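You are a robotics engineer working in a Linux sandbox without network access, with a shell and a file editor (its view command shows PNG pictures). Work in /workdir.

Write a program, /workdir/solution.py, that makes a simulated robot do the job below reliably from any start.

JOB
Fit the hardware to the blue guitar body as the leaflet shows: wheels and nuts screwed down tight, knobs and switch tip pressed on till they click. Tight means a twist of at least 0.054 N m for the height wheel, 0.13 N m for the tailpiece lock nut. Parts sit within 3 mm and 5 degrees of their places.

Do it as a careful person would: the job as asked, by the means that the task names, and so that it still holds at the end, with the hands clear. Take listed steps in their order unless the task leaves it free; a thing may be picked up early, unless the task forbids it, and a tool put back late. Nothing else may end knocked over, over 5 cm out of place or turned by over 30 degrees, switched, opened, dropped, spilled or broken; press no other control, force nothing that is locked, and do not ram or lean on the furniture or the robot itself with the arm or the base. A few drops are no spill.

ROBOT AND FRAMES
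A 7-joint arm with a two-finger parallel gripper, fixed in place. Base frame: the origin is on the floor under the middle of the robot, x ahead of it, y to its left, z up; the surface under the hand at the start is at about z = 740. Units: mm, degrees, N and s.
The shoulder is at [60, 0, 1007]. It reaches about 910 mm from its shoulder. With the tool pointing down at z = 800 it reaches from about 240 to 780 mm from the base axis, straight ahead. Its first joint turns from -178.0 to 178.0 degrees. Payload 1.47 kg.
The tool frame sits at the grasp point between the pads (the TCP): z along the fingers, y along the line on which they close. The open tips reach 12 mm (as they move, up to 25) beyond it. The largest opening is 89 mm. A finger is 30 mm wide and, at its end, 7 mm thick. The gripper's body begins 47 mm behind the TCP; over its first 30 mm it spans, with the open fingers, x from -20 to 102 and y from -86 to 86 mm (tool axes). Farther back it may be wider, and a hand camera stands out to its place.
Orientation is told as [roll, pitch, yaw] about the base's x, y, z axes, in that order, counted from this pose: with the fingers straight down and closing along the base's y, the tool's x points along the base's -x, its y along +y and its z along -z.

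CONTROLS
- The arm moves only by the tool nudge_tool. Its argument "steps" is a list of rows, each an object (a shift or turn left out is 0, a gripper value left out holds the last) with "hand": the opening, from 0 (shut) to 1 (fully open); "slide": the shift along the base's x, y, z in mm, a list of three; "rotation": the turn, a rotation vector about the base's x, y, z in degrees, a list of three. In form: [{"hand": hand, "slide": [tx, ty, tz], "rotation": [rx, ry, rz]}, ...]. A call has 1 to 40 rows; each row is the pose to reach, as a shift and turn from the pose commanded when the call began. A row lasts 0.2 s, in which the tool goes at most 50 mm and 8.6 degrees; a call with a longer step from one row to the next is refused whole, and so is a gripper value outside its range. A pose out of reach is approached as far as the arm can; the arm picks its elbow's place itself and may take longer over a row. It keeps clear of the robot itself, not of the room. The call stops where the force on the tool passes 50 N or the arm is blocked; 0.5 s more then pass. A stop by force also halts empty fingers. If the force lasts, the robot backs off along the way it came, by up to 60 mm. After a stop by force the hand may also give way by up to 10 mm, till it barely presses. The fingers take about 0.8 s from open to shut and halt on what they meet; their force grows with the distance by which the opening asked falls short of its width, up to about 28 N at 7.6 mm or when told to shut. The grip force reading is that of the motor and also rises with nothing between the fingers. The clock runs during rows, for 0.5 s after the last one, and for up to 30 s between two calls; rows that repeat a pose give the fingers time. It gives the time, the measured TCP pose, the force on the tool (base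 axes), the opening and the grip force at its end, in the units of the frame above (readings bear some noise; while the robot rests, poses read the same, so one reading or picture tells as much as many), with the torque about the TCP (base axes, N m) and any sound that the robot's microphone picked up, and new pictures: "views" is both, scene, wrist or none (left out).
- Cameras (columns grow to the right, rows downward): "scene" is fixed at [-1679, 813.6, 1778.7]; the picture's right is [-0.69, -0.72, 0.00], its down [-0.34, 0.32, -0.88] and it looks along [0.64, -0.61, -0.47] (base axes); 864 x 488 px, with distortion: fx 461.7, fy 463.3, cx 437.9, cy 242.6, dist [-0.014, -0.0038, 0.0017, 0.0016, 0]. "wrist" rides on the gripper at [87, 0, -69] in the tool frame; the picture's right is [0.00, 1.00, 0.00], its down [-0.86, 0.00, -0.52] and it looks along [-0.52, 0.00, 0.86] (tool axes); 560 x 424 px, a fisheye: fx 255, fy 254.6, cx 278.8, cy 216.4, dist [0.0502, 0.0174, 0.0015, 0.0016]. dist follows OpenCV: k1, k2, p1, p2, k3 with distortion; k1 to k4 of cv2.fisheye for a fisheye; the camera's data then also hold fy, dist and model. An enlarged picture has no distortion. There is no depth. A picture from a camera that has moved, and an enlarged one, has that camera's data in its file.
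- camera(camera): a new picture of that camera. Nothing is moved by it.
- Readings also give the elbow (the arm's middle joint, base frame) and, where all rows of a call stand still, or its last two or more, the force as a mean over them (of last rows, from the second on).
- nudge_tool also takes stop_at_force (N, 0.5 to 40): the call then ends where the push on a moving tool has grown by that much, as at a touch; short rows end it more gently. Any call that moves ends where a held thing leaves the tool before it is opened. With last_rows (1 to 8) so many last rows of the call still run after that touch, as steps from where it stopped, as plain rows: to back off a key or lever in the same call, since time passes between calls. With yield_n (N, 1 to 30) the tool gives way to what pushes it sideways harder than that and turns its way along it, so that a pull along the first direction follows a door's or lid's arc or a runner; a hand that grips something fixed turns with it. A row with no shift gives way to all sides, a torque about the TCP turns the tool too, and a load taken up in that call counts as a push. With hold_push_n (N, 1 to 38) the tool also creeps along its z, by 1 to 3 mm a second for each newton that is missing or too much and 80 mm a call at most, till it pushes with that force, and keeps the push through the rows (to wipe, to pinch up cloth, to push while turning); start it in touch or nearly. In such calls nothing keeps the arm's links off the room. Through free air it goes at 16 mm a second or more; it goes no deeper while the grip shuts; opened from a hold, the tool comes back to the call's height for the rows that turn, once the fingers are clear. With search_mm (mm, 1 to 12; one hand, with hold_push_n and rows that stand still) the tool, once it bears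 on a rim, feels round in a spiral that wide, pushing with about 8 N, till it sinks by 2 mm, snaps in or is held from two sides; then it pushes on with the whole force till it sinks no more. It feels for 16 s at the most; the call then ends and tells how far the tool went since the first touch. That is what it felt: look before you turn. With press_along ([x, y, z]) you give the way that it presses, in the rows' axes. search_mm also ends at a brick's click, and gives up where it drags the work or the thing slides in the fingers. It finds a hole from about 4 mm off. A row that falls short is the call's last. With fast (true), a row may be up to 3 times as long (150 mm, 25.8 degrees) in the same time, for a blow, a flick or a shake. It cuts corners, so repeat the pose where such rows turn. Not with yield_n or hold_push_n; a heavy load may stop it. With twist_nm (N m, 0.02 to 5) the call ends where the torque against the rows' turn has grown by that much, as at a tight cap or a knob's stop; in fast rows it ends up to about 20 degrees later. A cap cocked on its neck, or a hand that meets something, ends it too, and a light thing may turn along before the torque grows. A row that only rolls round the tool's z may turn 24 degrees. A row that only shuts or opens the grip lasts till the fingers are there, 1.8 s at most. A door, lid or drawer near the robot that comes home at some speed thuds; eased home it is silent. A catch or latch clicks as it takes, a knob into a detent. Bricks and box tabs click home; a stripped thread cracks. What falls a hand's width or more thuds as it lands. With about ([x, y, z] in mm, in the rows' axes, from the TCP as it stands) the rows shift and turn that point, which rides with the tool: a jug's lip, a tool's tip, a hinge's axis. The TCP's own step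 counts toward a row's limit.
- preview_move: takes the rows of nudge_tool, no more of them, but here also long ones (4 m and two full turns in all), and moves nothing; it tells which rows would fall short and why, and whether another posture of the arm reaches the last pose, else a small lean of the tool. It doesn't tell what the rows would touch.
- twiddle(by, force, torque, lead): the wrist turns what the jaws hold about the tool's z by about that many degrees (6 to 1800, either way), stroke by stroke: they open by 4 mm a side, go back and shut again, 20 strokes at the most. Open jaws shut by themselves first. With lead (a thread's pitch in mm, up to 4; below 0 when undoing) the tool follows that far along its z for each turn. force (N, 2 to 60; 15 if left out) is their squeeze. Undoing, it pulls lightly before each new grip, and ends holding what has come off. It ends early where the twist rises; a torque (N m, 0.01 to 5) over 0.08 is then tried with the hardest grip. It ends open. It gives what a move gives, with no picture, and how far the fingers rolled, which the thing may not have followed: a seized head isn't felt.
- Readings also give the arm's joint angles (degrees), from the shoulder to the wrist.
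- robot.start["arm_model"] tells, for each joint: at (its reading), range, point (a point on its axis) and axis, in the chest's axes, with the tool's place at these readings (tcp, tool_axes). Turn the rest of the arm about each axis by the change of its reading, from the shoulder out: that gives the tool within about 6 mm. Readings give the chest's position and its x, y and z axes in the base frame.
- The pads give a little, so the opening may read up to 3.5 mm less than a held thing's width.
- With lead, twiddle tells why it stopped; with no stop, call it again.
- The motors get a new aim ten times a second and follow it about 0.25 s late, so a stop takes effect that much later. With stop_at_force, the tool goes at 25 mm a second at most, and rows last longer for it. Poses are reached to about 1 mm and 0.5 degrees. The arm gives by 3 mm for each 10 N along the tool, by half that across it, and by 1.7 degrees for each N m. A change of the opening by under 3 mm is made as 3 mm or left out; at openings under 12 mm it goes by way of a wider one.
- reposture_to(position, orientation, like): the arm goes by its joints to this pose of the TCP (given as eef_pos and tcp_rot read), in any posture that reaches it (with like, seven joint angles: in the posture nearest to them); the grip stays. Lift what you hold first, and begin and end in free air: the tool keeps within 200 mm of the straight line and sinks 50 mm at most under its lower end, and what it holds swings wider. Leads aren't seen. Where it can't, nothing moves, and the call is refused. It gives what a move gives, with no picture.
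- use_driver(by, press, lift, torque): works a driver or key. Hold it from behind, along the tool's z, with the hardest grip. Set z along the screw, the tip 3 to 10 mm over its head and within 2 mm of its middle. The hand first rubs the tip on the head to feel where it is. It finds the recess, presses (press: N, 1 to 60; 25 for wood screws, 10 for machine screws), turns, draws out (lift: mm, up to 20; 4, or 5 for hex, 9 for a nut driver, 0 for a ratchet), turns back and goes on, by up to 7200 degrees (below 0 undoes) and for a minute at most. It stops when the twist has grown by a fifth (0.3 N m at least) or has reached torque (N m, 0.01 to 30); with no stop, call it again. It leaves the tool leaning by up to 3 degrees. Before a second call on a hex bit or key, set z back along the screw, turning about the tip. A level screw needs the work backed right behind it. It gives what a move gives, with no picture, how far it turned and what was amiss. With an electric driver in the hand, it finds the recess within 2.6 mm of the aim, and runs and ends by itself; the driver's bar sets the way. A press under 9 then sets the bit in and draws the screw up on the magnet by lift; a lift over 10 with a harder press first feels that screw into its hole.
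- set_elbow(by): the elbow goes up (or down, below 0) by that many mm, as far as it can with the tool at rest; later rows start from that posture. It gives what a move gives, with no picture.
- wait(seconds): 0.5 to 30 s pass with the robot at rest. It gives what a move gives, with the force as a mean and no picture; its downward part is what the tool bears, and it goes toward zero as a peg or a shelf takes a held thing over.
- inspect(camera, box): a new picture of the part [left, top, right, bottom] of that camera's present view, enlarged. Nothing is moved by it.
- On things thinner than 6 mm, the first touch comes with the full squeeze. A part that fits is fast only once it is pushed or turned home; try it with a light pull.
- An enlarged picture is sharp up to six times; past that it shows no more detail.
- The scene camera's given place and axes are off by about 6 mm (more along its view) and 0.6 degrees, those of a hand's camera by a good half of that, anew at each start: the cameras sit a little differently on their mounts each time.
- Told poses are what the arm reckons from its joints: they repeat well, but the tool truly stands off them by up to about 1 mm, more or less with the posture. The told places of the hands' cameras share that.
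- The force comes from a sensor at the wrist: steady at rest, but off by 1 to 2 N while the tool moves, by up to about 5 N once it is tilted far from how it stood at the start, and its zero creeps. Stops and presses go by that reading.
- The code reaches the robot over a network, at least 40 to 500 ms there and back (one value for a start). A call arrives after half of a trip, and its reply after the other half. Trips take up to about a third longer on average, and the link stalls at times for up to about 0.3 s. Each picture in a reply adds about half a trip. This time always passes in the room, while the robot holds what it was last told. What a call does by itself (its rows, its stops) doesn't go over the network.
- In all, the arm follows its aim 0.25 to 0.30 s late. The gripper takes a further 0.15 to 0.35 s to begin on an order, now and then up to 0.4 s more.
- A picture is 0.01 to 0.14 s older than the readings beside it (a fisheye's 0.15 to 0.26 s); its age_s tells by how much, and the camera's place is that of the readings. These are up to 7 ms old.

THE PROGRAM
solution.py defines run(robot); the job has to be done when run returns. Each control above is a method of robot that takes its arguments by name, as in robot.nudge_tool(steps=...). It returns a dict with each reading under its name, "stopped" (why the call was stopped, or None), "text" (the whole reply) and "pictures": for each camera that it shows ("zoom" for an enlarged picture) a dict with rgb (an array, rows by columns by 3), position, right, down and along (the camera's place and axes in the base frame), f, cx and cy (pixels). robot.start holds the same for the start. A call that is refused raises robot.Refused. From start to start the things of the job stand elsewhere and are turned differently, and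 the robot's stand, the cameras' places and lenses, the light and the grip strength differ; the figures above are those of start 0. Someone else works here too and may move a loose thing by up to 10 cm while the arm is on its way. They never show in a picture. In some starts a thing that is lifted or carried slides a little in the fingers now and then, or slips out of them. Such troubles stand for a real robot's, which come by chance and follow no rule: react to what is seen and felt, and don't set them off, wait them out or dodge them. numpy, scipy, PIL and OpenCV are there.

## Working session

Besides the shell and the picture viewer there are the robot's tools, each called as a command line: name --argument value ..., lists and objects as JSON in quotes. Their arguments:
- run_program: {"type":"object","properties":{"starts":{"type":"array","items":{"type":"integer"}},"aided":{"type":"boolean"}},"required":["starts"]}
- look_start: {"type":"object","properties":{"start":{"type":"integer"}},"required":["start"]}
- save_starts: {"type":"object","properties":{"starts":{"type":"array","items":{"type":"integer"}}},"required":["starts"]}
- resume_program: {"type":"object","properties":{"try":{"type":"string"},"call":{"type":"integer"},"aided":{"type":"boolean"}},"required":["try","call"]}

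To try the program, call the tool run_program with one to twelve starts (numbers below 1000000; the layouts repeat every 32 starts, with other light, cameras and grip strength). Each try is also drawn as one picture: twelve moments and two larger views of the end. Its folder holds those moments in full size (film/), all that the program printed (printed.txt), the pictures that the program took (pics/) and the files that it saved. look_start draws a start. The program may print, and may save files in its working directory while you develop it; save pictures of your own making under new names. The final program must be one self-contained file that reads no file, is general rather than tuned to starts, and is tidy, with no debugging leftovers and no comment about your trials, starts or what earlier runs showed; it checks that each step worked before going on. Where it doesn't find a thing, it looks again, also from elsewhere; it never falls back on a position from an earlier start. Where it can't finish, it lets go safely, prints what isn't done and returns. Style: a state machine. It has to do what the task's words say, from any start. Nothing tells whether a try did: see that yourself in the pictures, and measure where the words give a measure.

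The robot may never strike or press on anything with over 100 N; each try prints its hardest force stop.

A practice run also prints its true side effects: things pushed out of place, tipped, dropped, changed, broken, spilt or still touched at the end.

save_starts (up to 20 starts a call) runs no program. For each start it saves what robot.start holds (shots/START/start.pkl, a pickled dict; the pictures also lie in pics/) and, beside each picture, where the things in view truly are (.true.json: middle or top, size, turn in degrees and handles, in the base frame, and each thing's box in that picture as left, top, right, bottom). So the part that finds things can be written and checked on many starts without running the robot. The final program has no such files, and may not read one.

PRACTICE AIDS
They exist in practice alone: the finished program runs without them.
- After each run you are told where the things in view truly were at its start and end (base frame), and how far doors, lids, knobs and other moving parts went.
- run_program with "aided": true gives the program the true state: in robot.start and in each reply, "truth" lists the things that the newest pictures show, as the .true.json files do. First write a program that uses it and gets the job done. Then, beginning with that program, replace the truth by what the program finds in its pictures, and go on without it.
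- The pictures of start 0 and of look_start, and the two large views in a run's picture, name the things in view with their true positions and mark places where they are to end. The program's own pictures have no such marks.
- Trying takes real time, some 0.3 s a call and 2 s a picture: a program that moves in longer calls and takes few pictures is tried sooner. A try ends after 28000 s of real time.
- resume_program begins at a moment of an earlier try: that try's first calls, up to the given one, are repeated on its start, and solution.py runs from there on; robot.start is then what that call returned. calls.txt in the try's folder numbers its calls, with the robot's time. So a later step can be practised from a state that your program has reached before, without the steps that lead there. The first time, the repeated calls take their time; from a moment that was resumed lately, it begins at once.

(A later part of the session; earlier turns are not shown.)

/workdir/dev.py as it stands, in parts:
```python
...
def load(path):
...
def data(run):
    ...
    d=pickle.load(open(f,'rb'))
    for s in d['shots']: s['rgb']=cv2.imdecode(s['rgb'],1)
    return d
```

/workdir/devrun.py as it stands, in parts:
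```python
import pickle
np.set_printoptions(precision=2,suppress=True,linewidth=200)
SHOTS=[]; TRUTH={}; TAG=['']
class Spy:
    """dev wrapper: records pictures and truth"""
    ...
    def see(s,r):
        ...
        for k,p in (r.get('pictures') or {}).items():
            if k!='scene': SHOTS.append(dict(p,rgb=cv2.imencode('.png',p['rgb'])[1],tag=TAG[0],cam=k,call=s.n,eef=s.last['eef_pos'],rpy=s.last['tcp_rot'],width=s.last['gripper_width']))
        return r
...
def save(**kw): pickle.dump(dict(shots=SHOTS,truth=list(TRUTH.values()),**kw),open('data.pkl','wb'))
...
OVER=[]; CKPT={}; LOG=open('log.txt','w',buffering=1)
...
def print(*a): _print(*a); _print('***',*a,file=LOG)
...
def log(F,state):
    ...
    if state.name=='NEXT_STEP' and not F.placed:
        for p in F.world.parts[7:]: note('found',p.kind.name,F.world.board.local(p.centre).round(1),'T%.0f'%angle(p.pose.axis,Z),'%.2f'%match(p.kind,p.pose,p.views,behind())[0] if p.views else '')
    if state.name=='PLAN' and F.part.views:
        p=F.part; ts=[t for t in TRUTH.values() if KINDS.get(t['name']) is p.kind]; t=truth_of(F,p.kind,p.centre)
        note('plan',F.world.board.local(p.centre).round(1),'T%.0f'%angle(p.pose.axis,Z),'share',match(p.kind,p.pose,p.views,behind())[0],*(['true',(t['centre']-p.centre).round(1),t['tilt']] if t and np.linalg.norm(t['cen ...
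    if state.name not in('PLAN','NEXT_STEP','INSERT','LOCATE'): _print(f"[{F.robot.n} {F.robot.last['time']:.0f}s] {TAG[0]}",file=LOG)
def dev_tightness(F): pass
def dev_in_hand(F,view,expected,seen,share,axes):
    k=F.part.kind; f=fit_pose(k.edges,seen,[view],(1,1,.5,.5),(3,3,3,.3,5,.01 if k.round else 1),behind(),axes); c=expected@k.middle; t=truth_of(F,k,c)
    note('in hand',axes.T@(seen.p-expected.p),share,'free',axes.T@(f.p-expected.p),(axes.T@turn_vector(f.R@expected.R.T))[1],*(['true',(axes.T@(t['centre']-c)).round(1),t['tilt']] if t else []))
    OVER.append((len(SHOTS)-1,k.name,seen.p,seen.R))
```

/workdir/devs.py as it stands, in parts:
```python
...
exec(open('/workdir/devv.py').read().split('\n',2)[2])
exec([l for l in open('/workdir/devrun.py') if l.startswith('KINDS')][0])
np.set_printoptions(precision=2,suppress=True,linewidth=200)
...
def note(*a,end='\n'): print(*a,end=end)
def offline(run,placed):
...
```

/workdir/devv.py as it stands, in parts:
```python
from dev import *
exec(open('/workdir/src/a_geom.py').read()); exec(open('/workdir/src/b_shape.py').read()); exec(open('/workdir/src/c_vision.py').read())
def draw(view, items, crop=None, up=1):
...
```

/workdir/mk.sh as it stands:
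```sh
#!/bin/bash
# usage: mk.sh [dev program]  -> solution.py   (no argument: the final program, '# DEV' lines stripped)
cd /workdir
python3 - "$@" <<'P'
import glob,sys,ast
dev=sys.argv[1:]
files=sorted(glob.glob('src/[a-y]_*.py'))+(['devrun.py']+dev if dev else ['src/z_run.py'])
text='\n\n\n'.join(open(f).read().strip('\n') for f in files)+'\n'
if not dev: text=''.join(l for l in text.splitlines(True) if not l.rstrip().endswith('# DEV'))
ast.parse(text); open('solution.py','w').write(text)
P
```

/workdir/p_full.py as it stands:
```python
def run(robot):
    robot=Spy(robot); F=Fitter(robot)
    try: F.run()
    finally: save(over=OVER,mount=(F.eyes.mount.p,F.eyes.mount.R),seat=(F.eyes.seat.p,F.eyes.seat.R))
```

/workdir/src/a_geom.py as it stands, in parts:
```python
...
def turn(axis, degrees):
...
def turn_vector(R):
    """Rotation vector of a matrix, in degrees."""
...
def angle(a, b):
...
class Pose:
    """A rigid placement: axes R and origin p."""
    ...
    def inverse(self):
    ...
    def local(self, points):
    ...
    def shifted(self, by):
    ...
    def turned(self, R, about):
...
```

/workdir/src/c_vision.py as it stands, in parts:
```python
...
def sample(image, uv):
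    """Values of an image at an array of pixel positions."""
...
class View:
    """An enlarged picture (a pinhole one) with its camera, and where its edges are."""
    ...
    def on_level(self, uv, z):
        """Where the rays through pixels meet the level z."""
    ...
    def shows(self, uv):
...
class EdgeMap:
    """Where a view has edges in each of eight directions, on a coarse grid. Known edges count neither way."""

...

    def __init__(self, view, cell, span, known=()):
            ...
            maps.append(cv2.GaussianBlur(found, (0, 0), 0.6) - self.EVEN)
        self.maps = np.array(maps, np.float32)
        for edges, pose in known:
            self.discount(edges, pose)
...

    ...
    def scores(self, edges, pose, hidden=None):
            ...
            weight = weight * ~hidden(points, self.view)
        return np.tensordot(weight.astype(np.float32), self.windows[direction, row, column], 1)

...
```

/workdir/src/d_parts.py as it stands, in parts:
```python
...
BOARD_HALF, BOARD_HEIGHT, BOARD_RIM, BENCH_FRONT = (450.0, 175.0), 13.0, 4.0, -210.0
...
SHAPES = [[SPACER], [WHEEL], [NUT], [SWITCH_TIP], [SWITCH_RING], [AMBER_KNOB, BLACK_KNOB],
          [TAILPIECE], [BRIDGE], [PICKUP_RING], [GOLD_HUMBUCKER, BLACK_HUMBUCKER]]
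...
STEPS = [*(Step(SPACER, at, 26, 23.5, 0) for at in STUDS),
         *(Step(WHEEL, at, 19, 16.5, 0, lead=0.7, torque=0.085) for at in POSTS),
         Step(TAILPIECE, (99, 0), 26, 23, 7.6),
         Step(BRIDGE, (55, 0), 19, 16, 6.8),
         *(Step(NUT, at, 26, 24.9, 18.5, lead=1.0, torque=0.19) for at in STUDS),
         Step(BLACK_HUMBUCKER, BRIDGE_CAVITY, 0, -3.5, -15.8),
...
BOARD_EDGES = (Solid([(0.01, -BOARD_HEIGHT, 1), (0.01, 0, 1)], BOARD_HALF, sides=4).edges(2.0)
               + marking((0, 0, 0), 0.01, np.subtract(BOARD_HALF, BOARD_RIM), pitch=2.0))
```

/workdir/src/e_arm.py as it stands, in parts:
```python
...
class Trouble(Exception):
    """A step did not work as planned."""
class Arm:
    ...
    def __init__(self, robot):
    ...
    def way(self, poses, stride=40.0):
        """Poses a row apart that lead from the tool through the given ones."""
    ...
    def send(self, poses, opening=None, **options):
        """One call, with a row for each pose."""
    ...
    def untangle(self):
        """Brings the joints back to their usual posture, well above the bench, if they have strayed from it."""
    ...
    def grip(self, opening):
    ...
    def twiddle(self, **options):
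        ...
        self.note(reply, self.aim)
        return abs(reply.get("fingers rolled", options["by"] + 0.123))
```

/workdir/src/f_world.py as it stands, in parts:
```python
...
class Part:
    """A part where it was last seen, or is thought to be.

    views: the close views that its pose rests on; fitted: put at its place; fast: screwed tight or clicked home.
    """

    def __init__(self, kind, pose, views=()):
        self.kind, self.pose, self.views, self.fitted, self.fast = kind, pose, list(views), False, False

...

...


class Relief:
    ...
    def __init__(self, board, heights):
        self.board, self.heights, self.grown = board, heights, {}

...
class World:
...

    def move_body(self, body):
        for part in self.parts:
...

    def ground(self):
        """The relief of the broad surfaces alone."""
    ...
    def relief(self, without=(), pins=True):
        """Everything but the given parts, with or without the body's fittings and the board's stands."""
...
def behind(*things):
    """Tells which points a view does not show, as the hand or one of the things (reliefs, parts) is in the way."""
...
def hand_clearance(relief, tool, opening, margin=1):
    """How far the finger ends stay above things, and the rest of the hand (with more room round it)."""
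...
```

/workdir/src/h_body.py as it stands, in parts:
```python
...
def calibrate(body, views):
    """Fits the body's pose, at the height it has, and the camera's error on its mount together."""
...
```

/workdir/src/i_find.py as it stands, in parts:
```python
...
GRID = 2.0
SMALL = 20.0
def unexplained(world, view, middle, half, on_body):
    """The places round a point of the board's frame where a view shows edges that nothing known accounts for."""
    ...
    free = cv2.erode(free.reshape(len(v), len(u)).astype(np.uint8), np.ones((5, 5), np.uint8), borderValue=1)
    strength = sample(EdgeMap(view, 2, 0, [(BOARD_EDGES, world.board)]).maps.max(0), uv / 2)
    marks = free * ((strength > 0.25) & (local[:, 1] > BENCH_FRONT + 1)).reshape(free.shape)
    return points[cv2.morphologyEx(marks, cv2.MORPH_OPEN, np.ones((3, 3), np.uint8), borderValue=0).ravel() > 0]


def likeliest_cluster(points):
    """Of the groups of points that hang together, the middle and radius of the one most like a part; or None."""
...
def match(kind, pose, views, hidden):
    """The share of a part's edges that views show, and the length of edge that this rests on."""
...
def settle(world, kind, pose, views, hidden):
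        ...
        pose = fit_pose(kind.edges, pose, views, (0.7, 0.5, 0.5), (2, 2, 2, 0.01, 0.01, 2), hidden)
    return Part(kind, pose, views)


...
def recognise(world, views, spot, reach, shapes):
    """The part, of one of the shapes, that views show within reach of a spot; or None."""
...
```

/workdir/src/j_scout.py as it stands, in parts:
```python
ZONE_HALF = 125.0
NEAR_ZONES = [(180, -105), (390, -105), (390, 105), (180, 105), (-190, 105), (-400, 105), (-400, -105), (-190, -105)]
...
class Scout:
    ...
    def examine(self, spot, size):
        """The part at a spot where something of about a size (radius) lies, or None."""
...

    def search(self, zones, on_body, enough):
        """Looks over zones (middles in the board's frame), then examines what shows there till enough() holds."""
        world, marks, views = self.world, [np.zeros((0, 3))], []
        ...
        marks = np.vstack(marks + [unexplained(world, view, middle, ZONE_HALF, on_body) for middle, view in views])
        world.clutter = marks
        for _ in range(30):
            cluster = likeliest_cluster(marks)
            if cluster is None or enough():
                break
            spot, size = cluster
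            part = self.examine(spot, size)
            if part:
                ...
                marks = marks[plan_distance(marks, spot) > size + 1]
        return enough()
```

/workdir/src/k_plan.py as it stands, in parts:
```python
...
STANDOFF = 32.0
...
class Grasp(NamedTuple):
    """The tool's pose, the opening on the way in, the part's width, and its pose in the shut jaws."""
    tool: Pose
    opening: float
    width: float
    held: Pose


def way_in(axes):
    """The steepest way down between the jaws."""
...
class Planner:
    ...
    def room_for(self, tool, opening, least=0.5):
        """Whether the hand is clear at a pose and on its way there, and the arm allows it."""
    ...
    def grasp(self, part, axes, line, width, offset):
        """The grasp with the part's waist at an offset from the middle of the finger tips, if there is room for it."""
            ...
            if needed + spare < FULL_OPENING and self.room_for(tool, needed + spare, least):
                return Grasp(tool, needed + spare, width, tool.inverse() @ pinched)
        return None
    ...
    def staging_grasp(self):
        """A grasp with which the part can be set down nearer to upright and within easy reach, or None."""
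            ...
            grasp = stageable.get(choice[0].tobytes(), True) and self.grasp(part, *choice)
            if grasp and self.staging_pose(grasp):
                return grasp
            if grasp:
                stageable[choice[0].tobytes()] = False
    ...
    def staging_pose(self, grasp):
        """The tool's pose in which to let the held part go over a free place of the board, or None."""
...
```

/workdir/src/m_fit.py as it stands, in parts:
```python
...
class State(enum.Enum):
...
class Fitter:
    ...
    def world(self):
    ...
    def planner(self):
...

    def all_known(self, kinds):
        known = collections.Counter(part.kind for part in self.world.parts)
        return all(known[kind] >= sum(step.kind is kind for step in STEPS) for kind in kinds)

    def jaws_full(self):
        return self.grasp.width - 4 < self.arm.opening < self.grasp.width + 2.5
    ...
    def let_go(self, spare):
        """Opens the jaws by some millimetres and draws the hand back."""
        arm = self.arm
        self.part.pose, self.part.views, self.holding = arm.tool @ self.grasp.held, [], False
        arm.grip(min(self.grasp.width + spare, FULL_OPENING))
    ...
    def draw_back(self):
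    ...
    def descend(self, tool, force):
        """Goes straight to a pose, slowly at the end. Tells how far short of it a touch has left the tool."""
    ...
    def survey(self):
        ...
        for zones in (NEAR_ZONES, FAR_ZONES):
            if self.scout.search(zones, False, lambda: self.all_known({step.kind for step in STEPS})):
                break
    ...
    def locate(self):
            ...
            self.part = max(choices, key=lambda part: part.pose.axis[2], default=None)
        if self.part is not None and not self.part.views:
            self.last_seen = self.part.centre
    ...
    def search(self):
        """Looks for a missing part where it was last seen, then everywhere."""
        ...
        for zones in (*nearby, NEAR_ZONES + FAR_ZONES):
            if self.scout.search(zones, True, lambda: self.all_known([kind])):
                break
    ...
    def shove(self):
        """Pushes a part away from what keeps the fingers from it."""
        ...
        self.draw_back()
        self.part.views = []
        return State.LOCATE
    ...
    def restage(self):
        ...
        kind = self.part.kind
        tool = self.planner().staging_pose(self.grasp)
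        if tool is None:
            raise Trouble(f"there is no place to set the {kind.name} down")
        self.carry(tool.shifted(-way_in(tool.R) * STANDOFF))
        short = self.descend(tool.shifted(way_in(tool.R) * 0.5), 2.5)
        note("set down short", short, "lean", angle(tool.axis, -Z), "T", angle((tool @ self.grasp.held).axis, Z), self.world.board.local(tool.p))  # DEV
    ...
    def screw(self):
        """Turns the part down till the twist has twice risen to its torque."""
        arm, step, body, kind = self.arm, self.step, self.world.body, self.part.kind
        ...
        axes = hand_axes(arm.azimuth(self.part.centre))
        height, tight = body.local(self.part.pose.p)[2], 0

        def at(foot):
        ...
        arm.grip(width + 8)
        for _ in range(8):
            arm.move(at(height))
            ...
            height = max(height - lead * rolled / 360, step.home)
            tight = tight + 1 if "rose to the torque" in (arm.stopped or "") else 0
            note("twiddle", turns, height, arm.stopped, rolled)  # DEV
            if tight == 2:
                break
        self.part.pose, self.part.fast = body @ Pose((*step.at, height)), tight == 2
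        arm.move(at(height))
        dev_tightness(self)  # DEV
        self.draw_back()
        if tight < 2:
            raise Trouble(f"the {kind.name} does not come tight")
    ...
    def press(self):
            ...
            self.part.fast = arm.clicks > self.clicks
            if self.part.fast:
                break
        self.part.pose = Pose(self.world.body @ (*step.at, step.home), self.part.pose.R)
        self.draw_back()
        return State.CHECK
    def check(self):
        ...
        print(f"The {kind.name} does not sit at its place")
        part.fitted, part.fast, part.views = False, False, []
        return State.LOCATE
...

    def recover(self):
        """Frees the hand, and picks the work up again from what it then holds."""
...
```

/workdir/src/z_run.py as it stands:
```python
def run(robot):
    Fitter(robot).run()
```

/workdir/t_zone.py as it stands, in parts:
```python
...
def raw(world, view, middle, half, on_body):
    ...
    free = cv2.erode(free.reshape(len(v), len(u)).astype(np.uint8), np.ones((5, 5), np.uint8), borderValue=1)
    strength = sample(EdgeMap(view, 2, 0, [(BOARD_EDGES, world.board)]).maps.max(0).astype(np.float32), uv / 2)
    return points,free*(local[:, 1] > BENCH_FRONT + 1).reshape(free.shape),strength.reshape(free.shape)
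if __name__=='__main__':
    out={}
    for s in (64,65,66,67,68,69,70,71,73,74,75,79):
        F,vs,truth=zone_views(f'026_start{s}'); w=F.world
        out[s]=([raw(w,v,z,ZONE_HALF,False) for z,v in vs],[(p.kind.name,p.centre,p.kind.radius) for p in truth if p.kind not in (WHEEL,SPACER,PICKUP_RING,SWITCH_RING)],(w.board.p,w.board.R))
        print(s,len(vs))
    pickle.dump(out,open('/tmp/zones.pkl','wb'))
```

View /tmp/o.png

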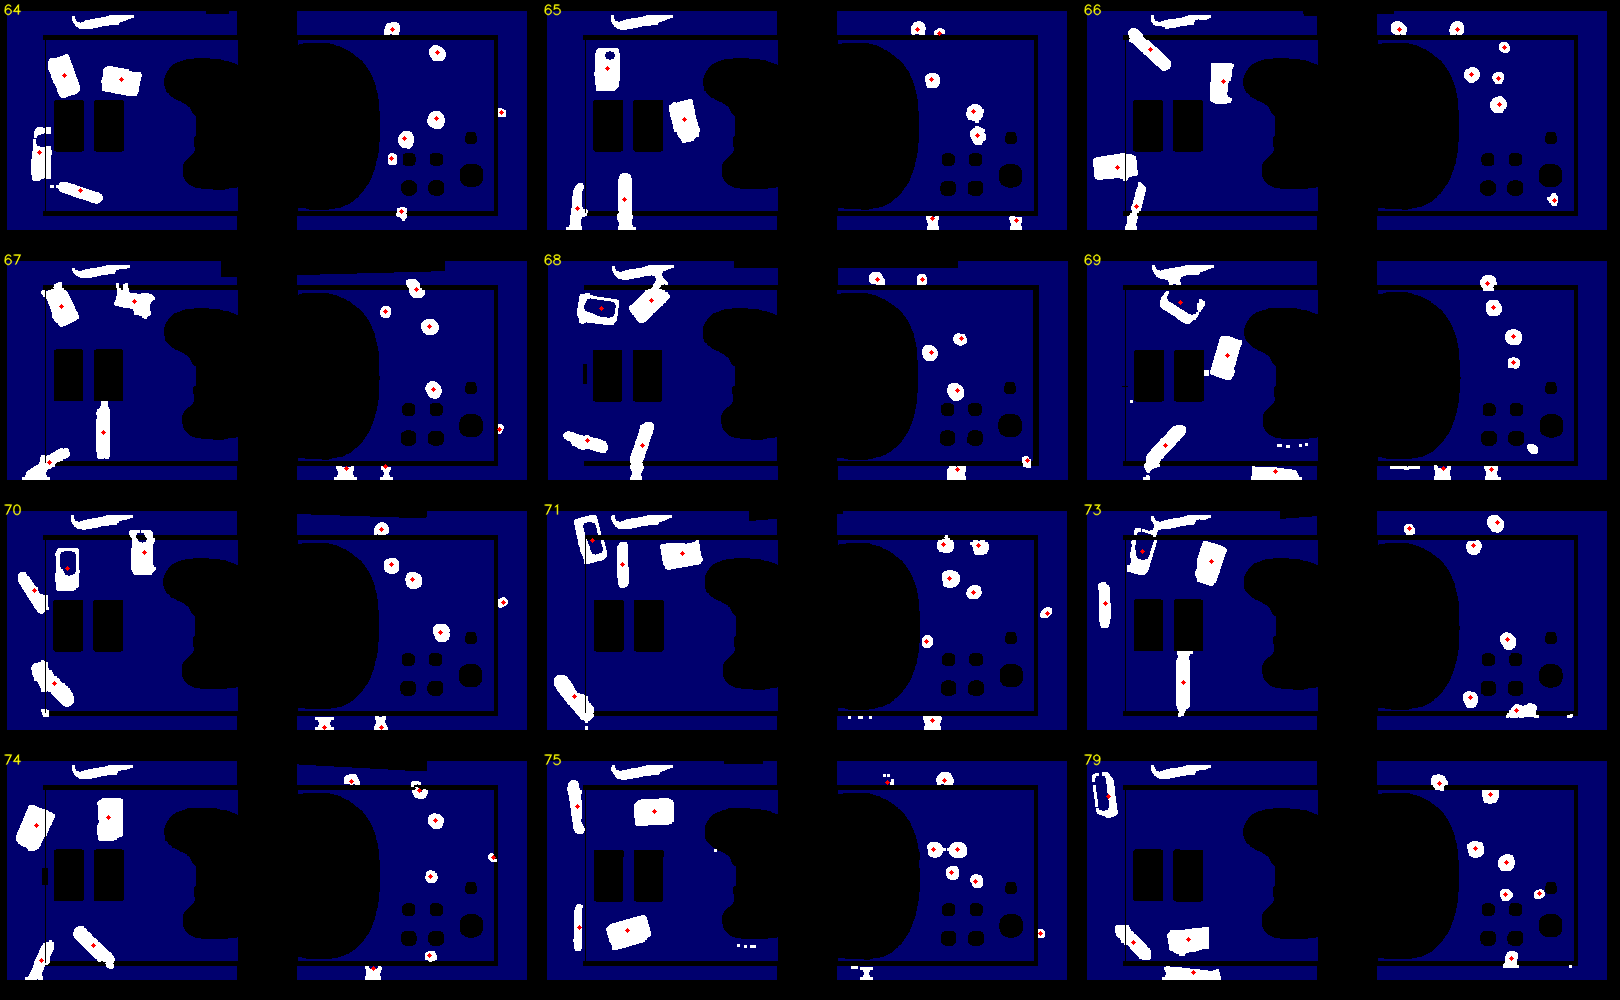

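```bash
cd /workdir; python3 - <<'E'
import re
def sub(f,a,b,n=1):
    s=open(f).read(); assert s.count(a)>=1,(f,a); assert n==0 or s.count(a)==n,(f,a,s.count(a)); open(f,'w').write(s.replace(a,b))
# --- marks
sub('src/i_find.py','''    strength = sample(EdgeMap(view, 2, 0, [(BOARD_EDGES, world.board)]).maps.max(0), uv / 2)
    marks = free * ((strength > 0.25) & (local[:, 1] > BENCH_FRONT + 1)).reshape(free.shape)
    return points[cv2.morphologyEx(marks, cv2.MORPH_OPEN, np.ones((3, 3), np.uint8), borderValue=0).ravel() > 0]
''','''    strength = sample(EdgeMap(view, 2, 0, [(BOARD_EDGES, world.board)]).maps.max(0).astype(np.float32), uv / 2)
    marks = free * ((strength > 20) & (local[:, 1] > BENCH_FRONT + 1)).reshape(free.shape)
    return points[without_lines(marks).ravel() > 0]


def without_lines(marks):
    """A mask without its thin lines. Small outlines are filled first, so that a faint part stays."""
    filled = cv2.morphologyEx(marks, cv2.MORPH_CLOSE, cv2.getStructuringElement(cv2.MORPH_ELLIPSE, (9, 9)), borderValue=0)
    marks, filled = (cv2.morphologyEx(mask, cv2.MORPH_OPEN, np.ones((3, 3), np.uint8), borderValue=0) for mask in (marks, filled))
    _, labels, boxes, _ = cv2.connectedComponentsWithStats(filled)
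    return np.where(boxes[labels, 2:4].max(-1) * GRID < 2 * SMALL, filled, marks)
''')
sub('src/i_find.py','    return Part(kind, pose, views)\n','    return Part(kind, pose, fresh=True)\n')
# --- edge map in hundredths
sub('src/c_vision.py','"""Where a view has edges in each of eight directions, on a coarse grid. Known edges count neither way."""','"""Where a view has edges in each of eight directions, in hundredths on a coarse grid. Known edges count neither way."""')
sub('src/c_vision.py','        self.maps = np.array(maps, np.float32)\n','        self.maps = np.rint(100 * np.array(maps)).astype(np.int8)\n')
sub('src/c_vision.py','np.tensordot(weight.astype(np.float32), self.windows[direction, row, column], 1)','np.einsum("i,ijk->jk", weight.astype(np.float32), self.windows[direction, row, column])')
# --- parts keep no pictures
sub('src/f_world.py','''    views: the close views that its pose rests on; fitted: put at its place; fast: screwed tight or clicked home.''','''    fresh: seen from close by and not touched since; fitted: put at its place; fast: screwed tight or clicked home.''')
sub('src/f_world.py','''    def __init__(self, kind, pose, views=()):
        self.kind, self.pose, self.views, self.fitted, self.fast = kind, pose, list(views), False, False''','''    def __init__(self, kind, pose, fresh=False):
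        self.kind, self.pose, self.fresh, self.fitted, self.fast = kind, pose, fresh, False, False''')
sub('src/f_world.py','self.board, self.heights, self.grown = board, heights, {}','self.board, self.heights, self.grown = board, heights, {0: heights}')
m='src/m_fit.py'
sub(m,'self.part.pose, self.part.views, self.holding = arm.tool @ self.grasp.held, [], False','self.part.pose, self.part.fresh, self.holding = arm.tool @ self.grasp.held, False, False')
sub(m,'not self.part.views:','not self.part.fresh:')
sub(m,'self.part.views = []','self.part.fresh = False')
sub(m,'part.views = []','part.fresh = False',2)
sub(m,'part.fitted, part.fast, part.views = False, False, []','part.fitted = part.fast = part.fresh = False')
# --- search knows what is missing
sub(m,'''    def all_known(self, kinds):
        known = collections.Counter(part.kind for part in self.world.parts)
        return all(known[kind] >= sum(step.kind is kind for step in STEPS) for kind in kinds)

''','')
sub(m,'if self.scout.search(zones, False, lambda: self.all_known({step.kind for step in STEPS})):','if self.scout.search(zones, False, {step.kind for step in STEPS}):')
sub(m,'if self.scout.search(zones, True, lambda: self.all_known([kind])):','if self.scout.search(zones, True, [kind]):')
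sub('src/f_world.py','''    def move_body(self, body):''','''    def missing(self, kinds):
        """Those of the kinds of which fewer parts are known than the job needs."""
        return [kind for kind in kinds if sum(part.kind is kind for part in self.parts) < sum(step.kind is kind for step in STEPS)]

    def move_body(self, body):''')
j='src/j_scout.py'
sub(j,'''    def search(self, zones, on_body, enough):
        """Looks over zones (middles in the board's frame), then examines what shows there till enough() holds."""''','''    def search(self, zones, on_body, kinds):
        """Looks over zones (middles in the board's frame) and examines what shows. Tells whether all of the kinds are found."""''')
sub(j,'''            if cluster is None or enough():
                break
            spot, size = cluster
            part = self.examine(spot, size)''','''            if cluster is None or not world.missing(kinds):
                break
            spot, size = cluster
            part = self.examine(spot, max(size, min(kind.radius for kind in world.missing(kinds))))''')
sub(j,'        return enough()','        return not world.missing(kinds)')
sub(j,'''        world.clutter = marks
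        for _ in range(30):''','''        world.clutter = marks
        views.clear()
        for _ in range(30):''')
# --- staging
k='src/k_plan.py'
sub(k,'''    """The tool's pose, the opening on the way in, the part's width, and its pose in the shut jaws."""
    tool: Pose
    opening: float
    width: float
    held: Pose
''','''    """The tool's pose, the opening on the way in, the part's width, its pose in the shut jaws, and a pose to let it go in."""
    tool: Pose
    opening: float
    width: float
    held: Pose
    refuge: Pose
''')
sub(k,'return Grasp(tool, needed + spare, width, tool.inverse() @ pinched)','return Grasp(tool, needed + spare, width, tool.inverse() @ pinched, tool)')
sub(k,'''            if grasp and self.staging_pose(grasp):
                return grasp
''','''            refuge = grasp and self.staging_pose(grasp)
            if refuge:
                return grasp._replace(refuge=refuge)
''')
sub(m,'''        tool = self.planner().staging_pose(self.grasp)
        if tool is None:
            raise Trouble(f"there is no place to set the {kind.name} down")
''','''        planned = not self.direct and self.planner().room_for(self.grasp.refuge, self.grasp.width + 6)
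        tool = self.grasp.refuge if planned else self.planner().staging_pose(self.grasp) or self.grasp.refuge
''')
sub(m,'short = self.descend(tool.shifted(way_in(tool.R) * 0.5), 2.5)','short = self.descend(tool.shifted(way_in(tool.R) * 0.7), 2.5)')
sub('src/e_arm.py','return abs(reply.get("fingers rolled", options["by"] + 0.123))','return abs(reply["fingers rolled"])')
E
grep -n "views" src/m_fit.py | head -30; grep -n "self.grasp = grasp" src/m_fit.py
```

```text
234:        """Holds the part over its place, and sees just where the two are. A slanting hand needs two views for that."""
244:            height, views = max(HOVER_HEIGHT, top + 8 + kind.half[0] * kind.round), []
248:                views.append(self.eyes.shoot(place))
250:            views.append(self.eyes.shoot(np.vstack([ball(self.arm.tool @ self.grasp.held @ kind.middle, kind.radius + 6), place])))
251:            self.sight_part(views[-1])
252:            if self.sight_place(views) or afresh:
268:    def sight_place(self, views):
278:            hidden = behind(world.relief([self.part], pins=False), Part(kind, views[-1].tool @ self.grasp.held))
279:        seen, share = follow(edges, frame, views[0], 4, (1, 1, 0.01, 0.01, 0.01, 0.2), hidden)
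280:        if len(views) > 1:
281:            seen = fit_pose(edges, seen, views, (1.2, 0.8, 0.5, 0.5), (1, 1, 1, 0.01, 0.01, 0.01), hidden)
282:        note("place", views[0].tool.R.T @ (seen.p - frame.p), share, agreement(edges, seen, views, hidden)[1])  # DEV
399:        views = self.scout.views_round(part.centre, kind.radius + 10, [part])
401:        fits = [fit_pose(kind.edges, part.pose.shifted(Z * up), views, (2, 2, 1.2, 1.2, 0.7, 0.5, 0.5), (2, 2, 2, 3, 3, 3), hidden)
403:        share, part.pose = max(((match(kind, fit, views, hidden)[0], fit) for fit in fits), key=lambda fit: fit[0])
407:        note("check", off, angle(part.pose.axis, Z), askew, share, len(views))  # DEV
195:        self.grasp = grasp._replace(held=held.shifted(Y * (grasp.held @ (Z * kind.waist) - held @ (Z * kind.waist))))
```

```bash
cd /workdir; cat > ed.py <<'E'
def sub(f,a,b,n=1):
    f=f if '/' in f or f.endswith('.py') else __import__('glob').glob(f'/workdir/src/{f}_*.py')[0]
    s=open(f).read(); assert s.count(a)>=1,(f,a); assert n==0 or s.count(a)==n,(f,a,s.count(a)); open(f,'w').write(s.replace(a,b))
E
python3 - <<'E'
from ed import sub
sub('m','''        planned = not self.direct and self.planner().room_for(self.grasp.refuge, self.grasp.width + 6)
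        tool = self.grasp.refuge if planned else self.planner().staging_pose(self.grasp) or self.grasp.refuge
''','''        tool = self.direct and self.planner().staging_pose(self.grasp) or self.grasp.refuge
''')
sub('m','''        """Turns the part down till the twist has twice risen to its torque."""''','''        """Turns the part down till the twist rises to its torque, and does so again at once in a new grip."""''')
sub('m','height, tight = body.local(self.part.pose.p)[2], 0\n','height, stopped_before = body.local(self.part.pose.p)[2], False\n')
sub('m','for _ in range(8):','for _ in range(10):')
sub('m','''            tight = tight + 1 if "rose to the torque" in (arm.stopped or "") else 0
''','''            stopped = "rose to the torque" in (arm.stopped or "")
            self.part.fast, stopped_before = stopped and stopped_before and rolled < 25, stopped
''')
sub('m','''            if tight == 2:
                break
        self.part.pose, self.part.fast = body @ Pose((*step.at, height)), tight == 2
''','''            if self.part.fast:
                break
        self.part.pose = body @ Pose((*step.at, height))
''')
sub('m','if tight < 2:','if not self.part.fast:')
s=open('src/m_fit.py').read()
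i=s.index('    def recover(self):')
s=s[:i]+'''    def free_hand(self):
        """Takes the hand away from whatever it is near. What does not come along freely is let go where it is."""
        arm, part = self.arm, self.part
        if self.holding and (self.failed is State.PICK or not self.jaws_full()):
            pose, self.holding = arm.tool @ self.grasp.held, False
            part.pose = pose.shifted(Z * (self.world.ground().at(pose.p) - (pose @ part.kind.hull)[:, 2].min()))
        if self.failed in (State.PICK, State.SCREW):
            arm.grip(self.grasp.opening)
        if self.world is None or hand_clearance(self.world.relief(), arm.tool, arm.opening, 8) < 0.7 * STANDOFF:
            try:
                self.draw_back()
            except Trouble:
                if not self.holding:
                    raise
                self.let_go(6)
        arm.untangle()

    def recover(self):
        """Picks the work up again from what the hand holds once it is free."""
        part = self.part
        self.free_hand()
        if self.failed in (State.FIND_BODY, State.TRUE_CAMERA):
            return State.FIND_BODY
        if self.failed in (State.SURVEY, State.INSPECT):
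            return self.failed
        if self.holding:
            part.fitted = False
            return State.RESTAGE
        if part is not None:
            part.fresh = False
        return State.CHECK if part is not None and part.fitted else State.LOCATE

    def give_up(self):
        """Sets down what the hand holds, on a free place or else right below it, and takes the hand away."""
        arm = self.arm
        for _ in range(3):
            with contextlib.suppress(Trouble, self.robot.Refused):
                self.free_hand()
                if self.holding:
                    self.restage()
                break
        if self.holding and self.descend(Pose([*arm.aim.p[:2], self.world.bench], arm.aim.R), 3) > 2:
            self.let_go(9)
        return State.DONE
'''
open('src/m_fit.py','w').write(s)
# dev
sub('devrun.py',"SHOTS.append(dict(p,rgb=cv2.imencode('.png',p['rgb'])[1],","SHOTS.append(dict(p,rgb=None,")
sub('devrun.py',"""'T%.0f'%angle(p.pose.axis,Z),'%.2f'%match(p.kind,p.pose,p.views,behind())[0] if p.views else '')""","""'T%.0f'%angle(p.pose.axis,Z))""")
sub('devrun.py',"F.part.views:","F.part.fresh:")
sub('devrun.py',"'share',match(p.kind,p.pose,p.views,behind())[0],","")
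sub('devrun.py','''{F.robot.last['time']:.0f}s] {TAG[0]}",file=LOG)''','''{F.robot.last['time']:.0f}s] {TAG[0]}"+(f" rss {resource.getrusage(0).ru_maxrss>>10} cpu {time.process_time():.0f}" if state.name in('SURVEY','INSPECT','TRUE_CAMERA') or state.name=='PICK' and len(F.placed) in (0,8) else ''),file=LOG); save(over=OVER,mount=(F.eyes.mount.p,F.eyes.mount.R),seat=(F.eyes.seat.p,F.eyes.seat.R))''')
sub('devrun.py','import pickle\n','import pickle, resource, time, os\n')
sub('devrun.py','def dev_tightness(F): pass\n','''def dev_tightness(F):
    if STEPS.index(F.step) not in (2,6): return
    a=F.arm; w=2*F.part.kind.half[0]; start=a.aim; a.grip(0); t0=a.torque[2]; R0=a.tool.R; out=[]
    for k in range(4):
        a.send([a.aim.turned(turn(Z,-.6*(i+1)),a.aim.p) for i in range(2)]); out.append((round(turn_vector(a.tool.R@R0.T)[2],1),round(a.torque[2]-t0,3)))
        if abs(a.torque[2]-t0)>F.step.torque*.85: break
    note('tightness',t0,out,a.squeeze); a.grip(w+8)
''')
sub('dev.py',"    for s in d['shots']: s['rgb']=cv2.imdecode(s['rgb'],1)\n","""    fs=sorted((p for p in glob.glob(os.path.dirname(f)+'/pics/*.png') if 'scene' not in p),key=lambda f:int(os.path.basename(f).split('_')[0]))
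    class Lazy(dict):
        def __getitem__(s,k): return np.array(Image.open(dict.__getitem__(s,'file')).convert('RGB')) if k=='rgb' else dict.__getitem__(s,k)
    if d['shots'][0]['rgb'] is None: d['shots']=[Lazy(s,file=p) for s,p in zip(d['shots'],fs)]
    else:
        for s in d['shots']: s['rgb']=cv2.imdecode(s['rgb'],1)
""")
sub('p_full.py',"robot=Spy(robot);","note(os.getcwd()); robot=Spy(robot);")
E
cat > /tmp/t.py <<'E'
from devs import *
import resource
R=lambda s:print(s,resource.getrusage(0).ru_maxrss>>10,'%.1f'%time.process_time())
R('base')
def pics(run): return sorted(glob.glob(f'/workdir/runs/{run}/pics/*_zoom.png'),key=lambda f:int(os.path.basename(f).split('_')[0]))
F=offline('026_start74',0); w=F.world; fs=pics('026_start74')
vs=[View(load(f),F.eyes.seat,Pose(),88.9) for f in fs[3:15]]
b,m=calibrate(w.body.shifted([2,1,0]),vs); print(b.p-w.body.p,m.p,F.eyes.mount.p); del vs; R('cal')
vs=[View(load(f),F.eyes.seat,F.eyes.mount,88.9) for f in fs[16:24]]
allp=w.parts; w.parts=allp[:7]
marks=np.vstack([unexplained(w,v,z,ZONE_HALF,False) for z,v in zip(NEAR_ZONES,vs)]); del vs; R('marks'); c=likeliest_cluster(marks); print(w.board.local(c[0]),c[1])
for k in (24,27):
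    vs=[View(load(f),F.eyes.seat,F.eyes.mount,88.9) for f in fs[k:k+3]]
    spot=vs[0].on_level((280,280),760); p=recognise(w,vs,spot,32,SHAPES); print(p and (p.kind.name,w.board.local(p.centre))); R('rec')
F=offline('026_start73',5); P=F.planner(); g=P.staging_grasp(); P.shove(); R('plan')
E
export OMP_NUM_THREADS=1 OPENBLAS_NUM_THREADS=1; ./py /tmp/t.py
```

```text
base 85 0.8
[-0.  0. -0.] [ 1.53  4.17 -3.9 ] [ 1.54  4.16 -3.9 ]
cal 172 2.0
marks 172 3.2
[-468.07   92.88   -9.9 ] 43.79736328125
('tailpiece', array([-352.79, -140.8 ,    5.6 ]))
rec 172 14.4
('gold humbucker', array([-465.99,   99.25,    8.53]))
rec 172 31.3
plan 172 31.8
```

```bash
cd /workdir; ./mk.sh p_full.py; python3 -m pyflakes solution.py 2>/dev/null | head
```

```text
(no output)
```

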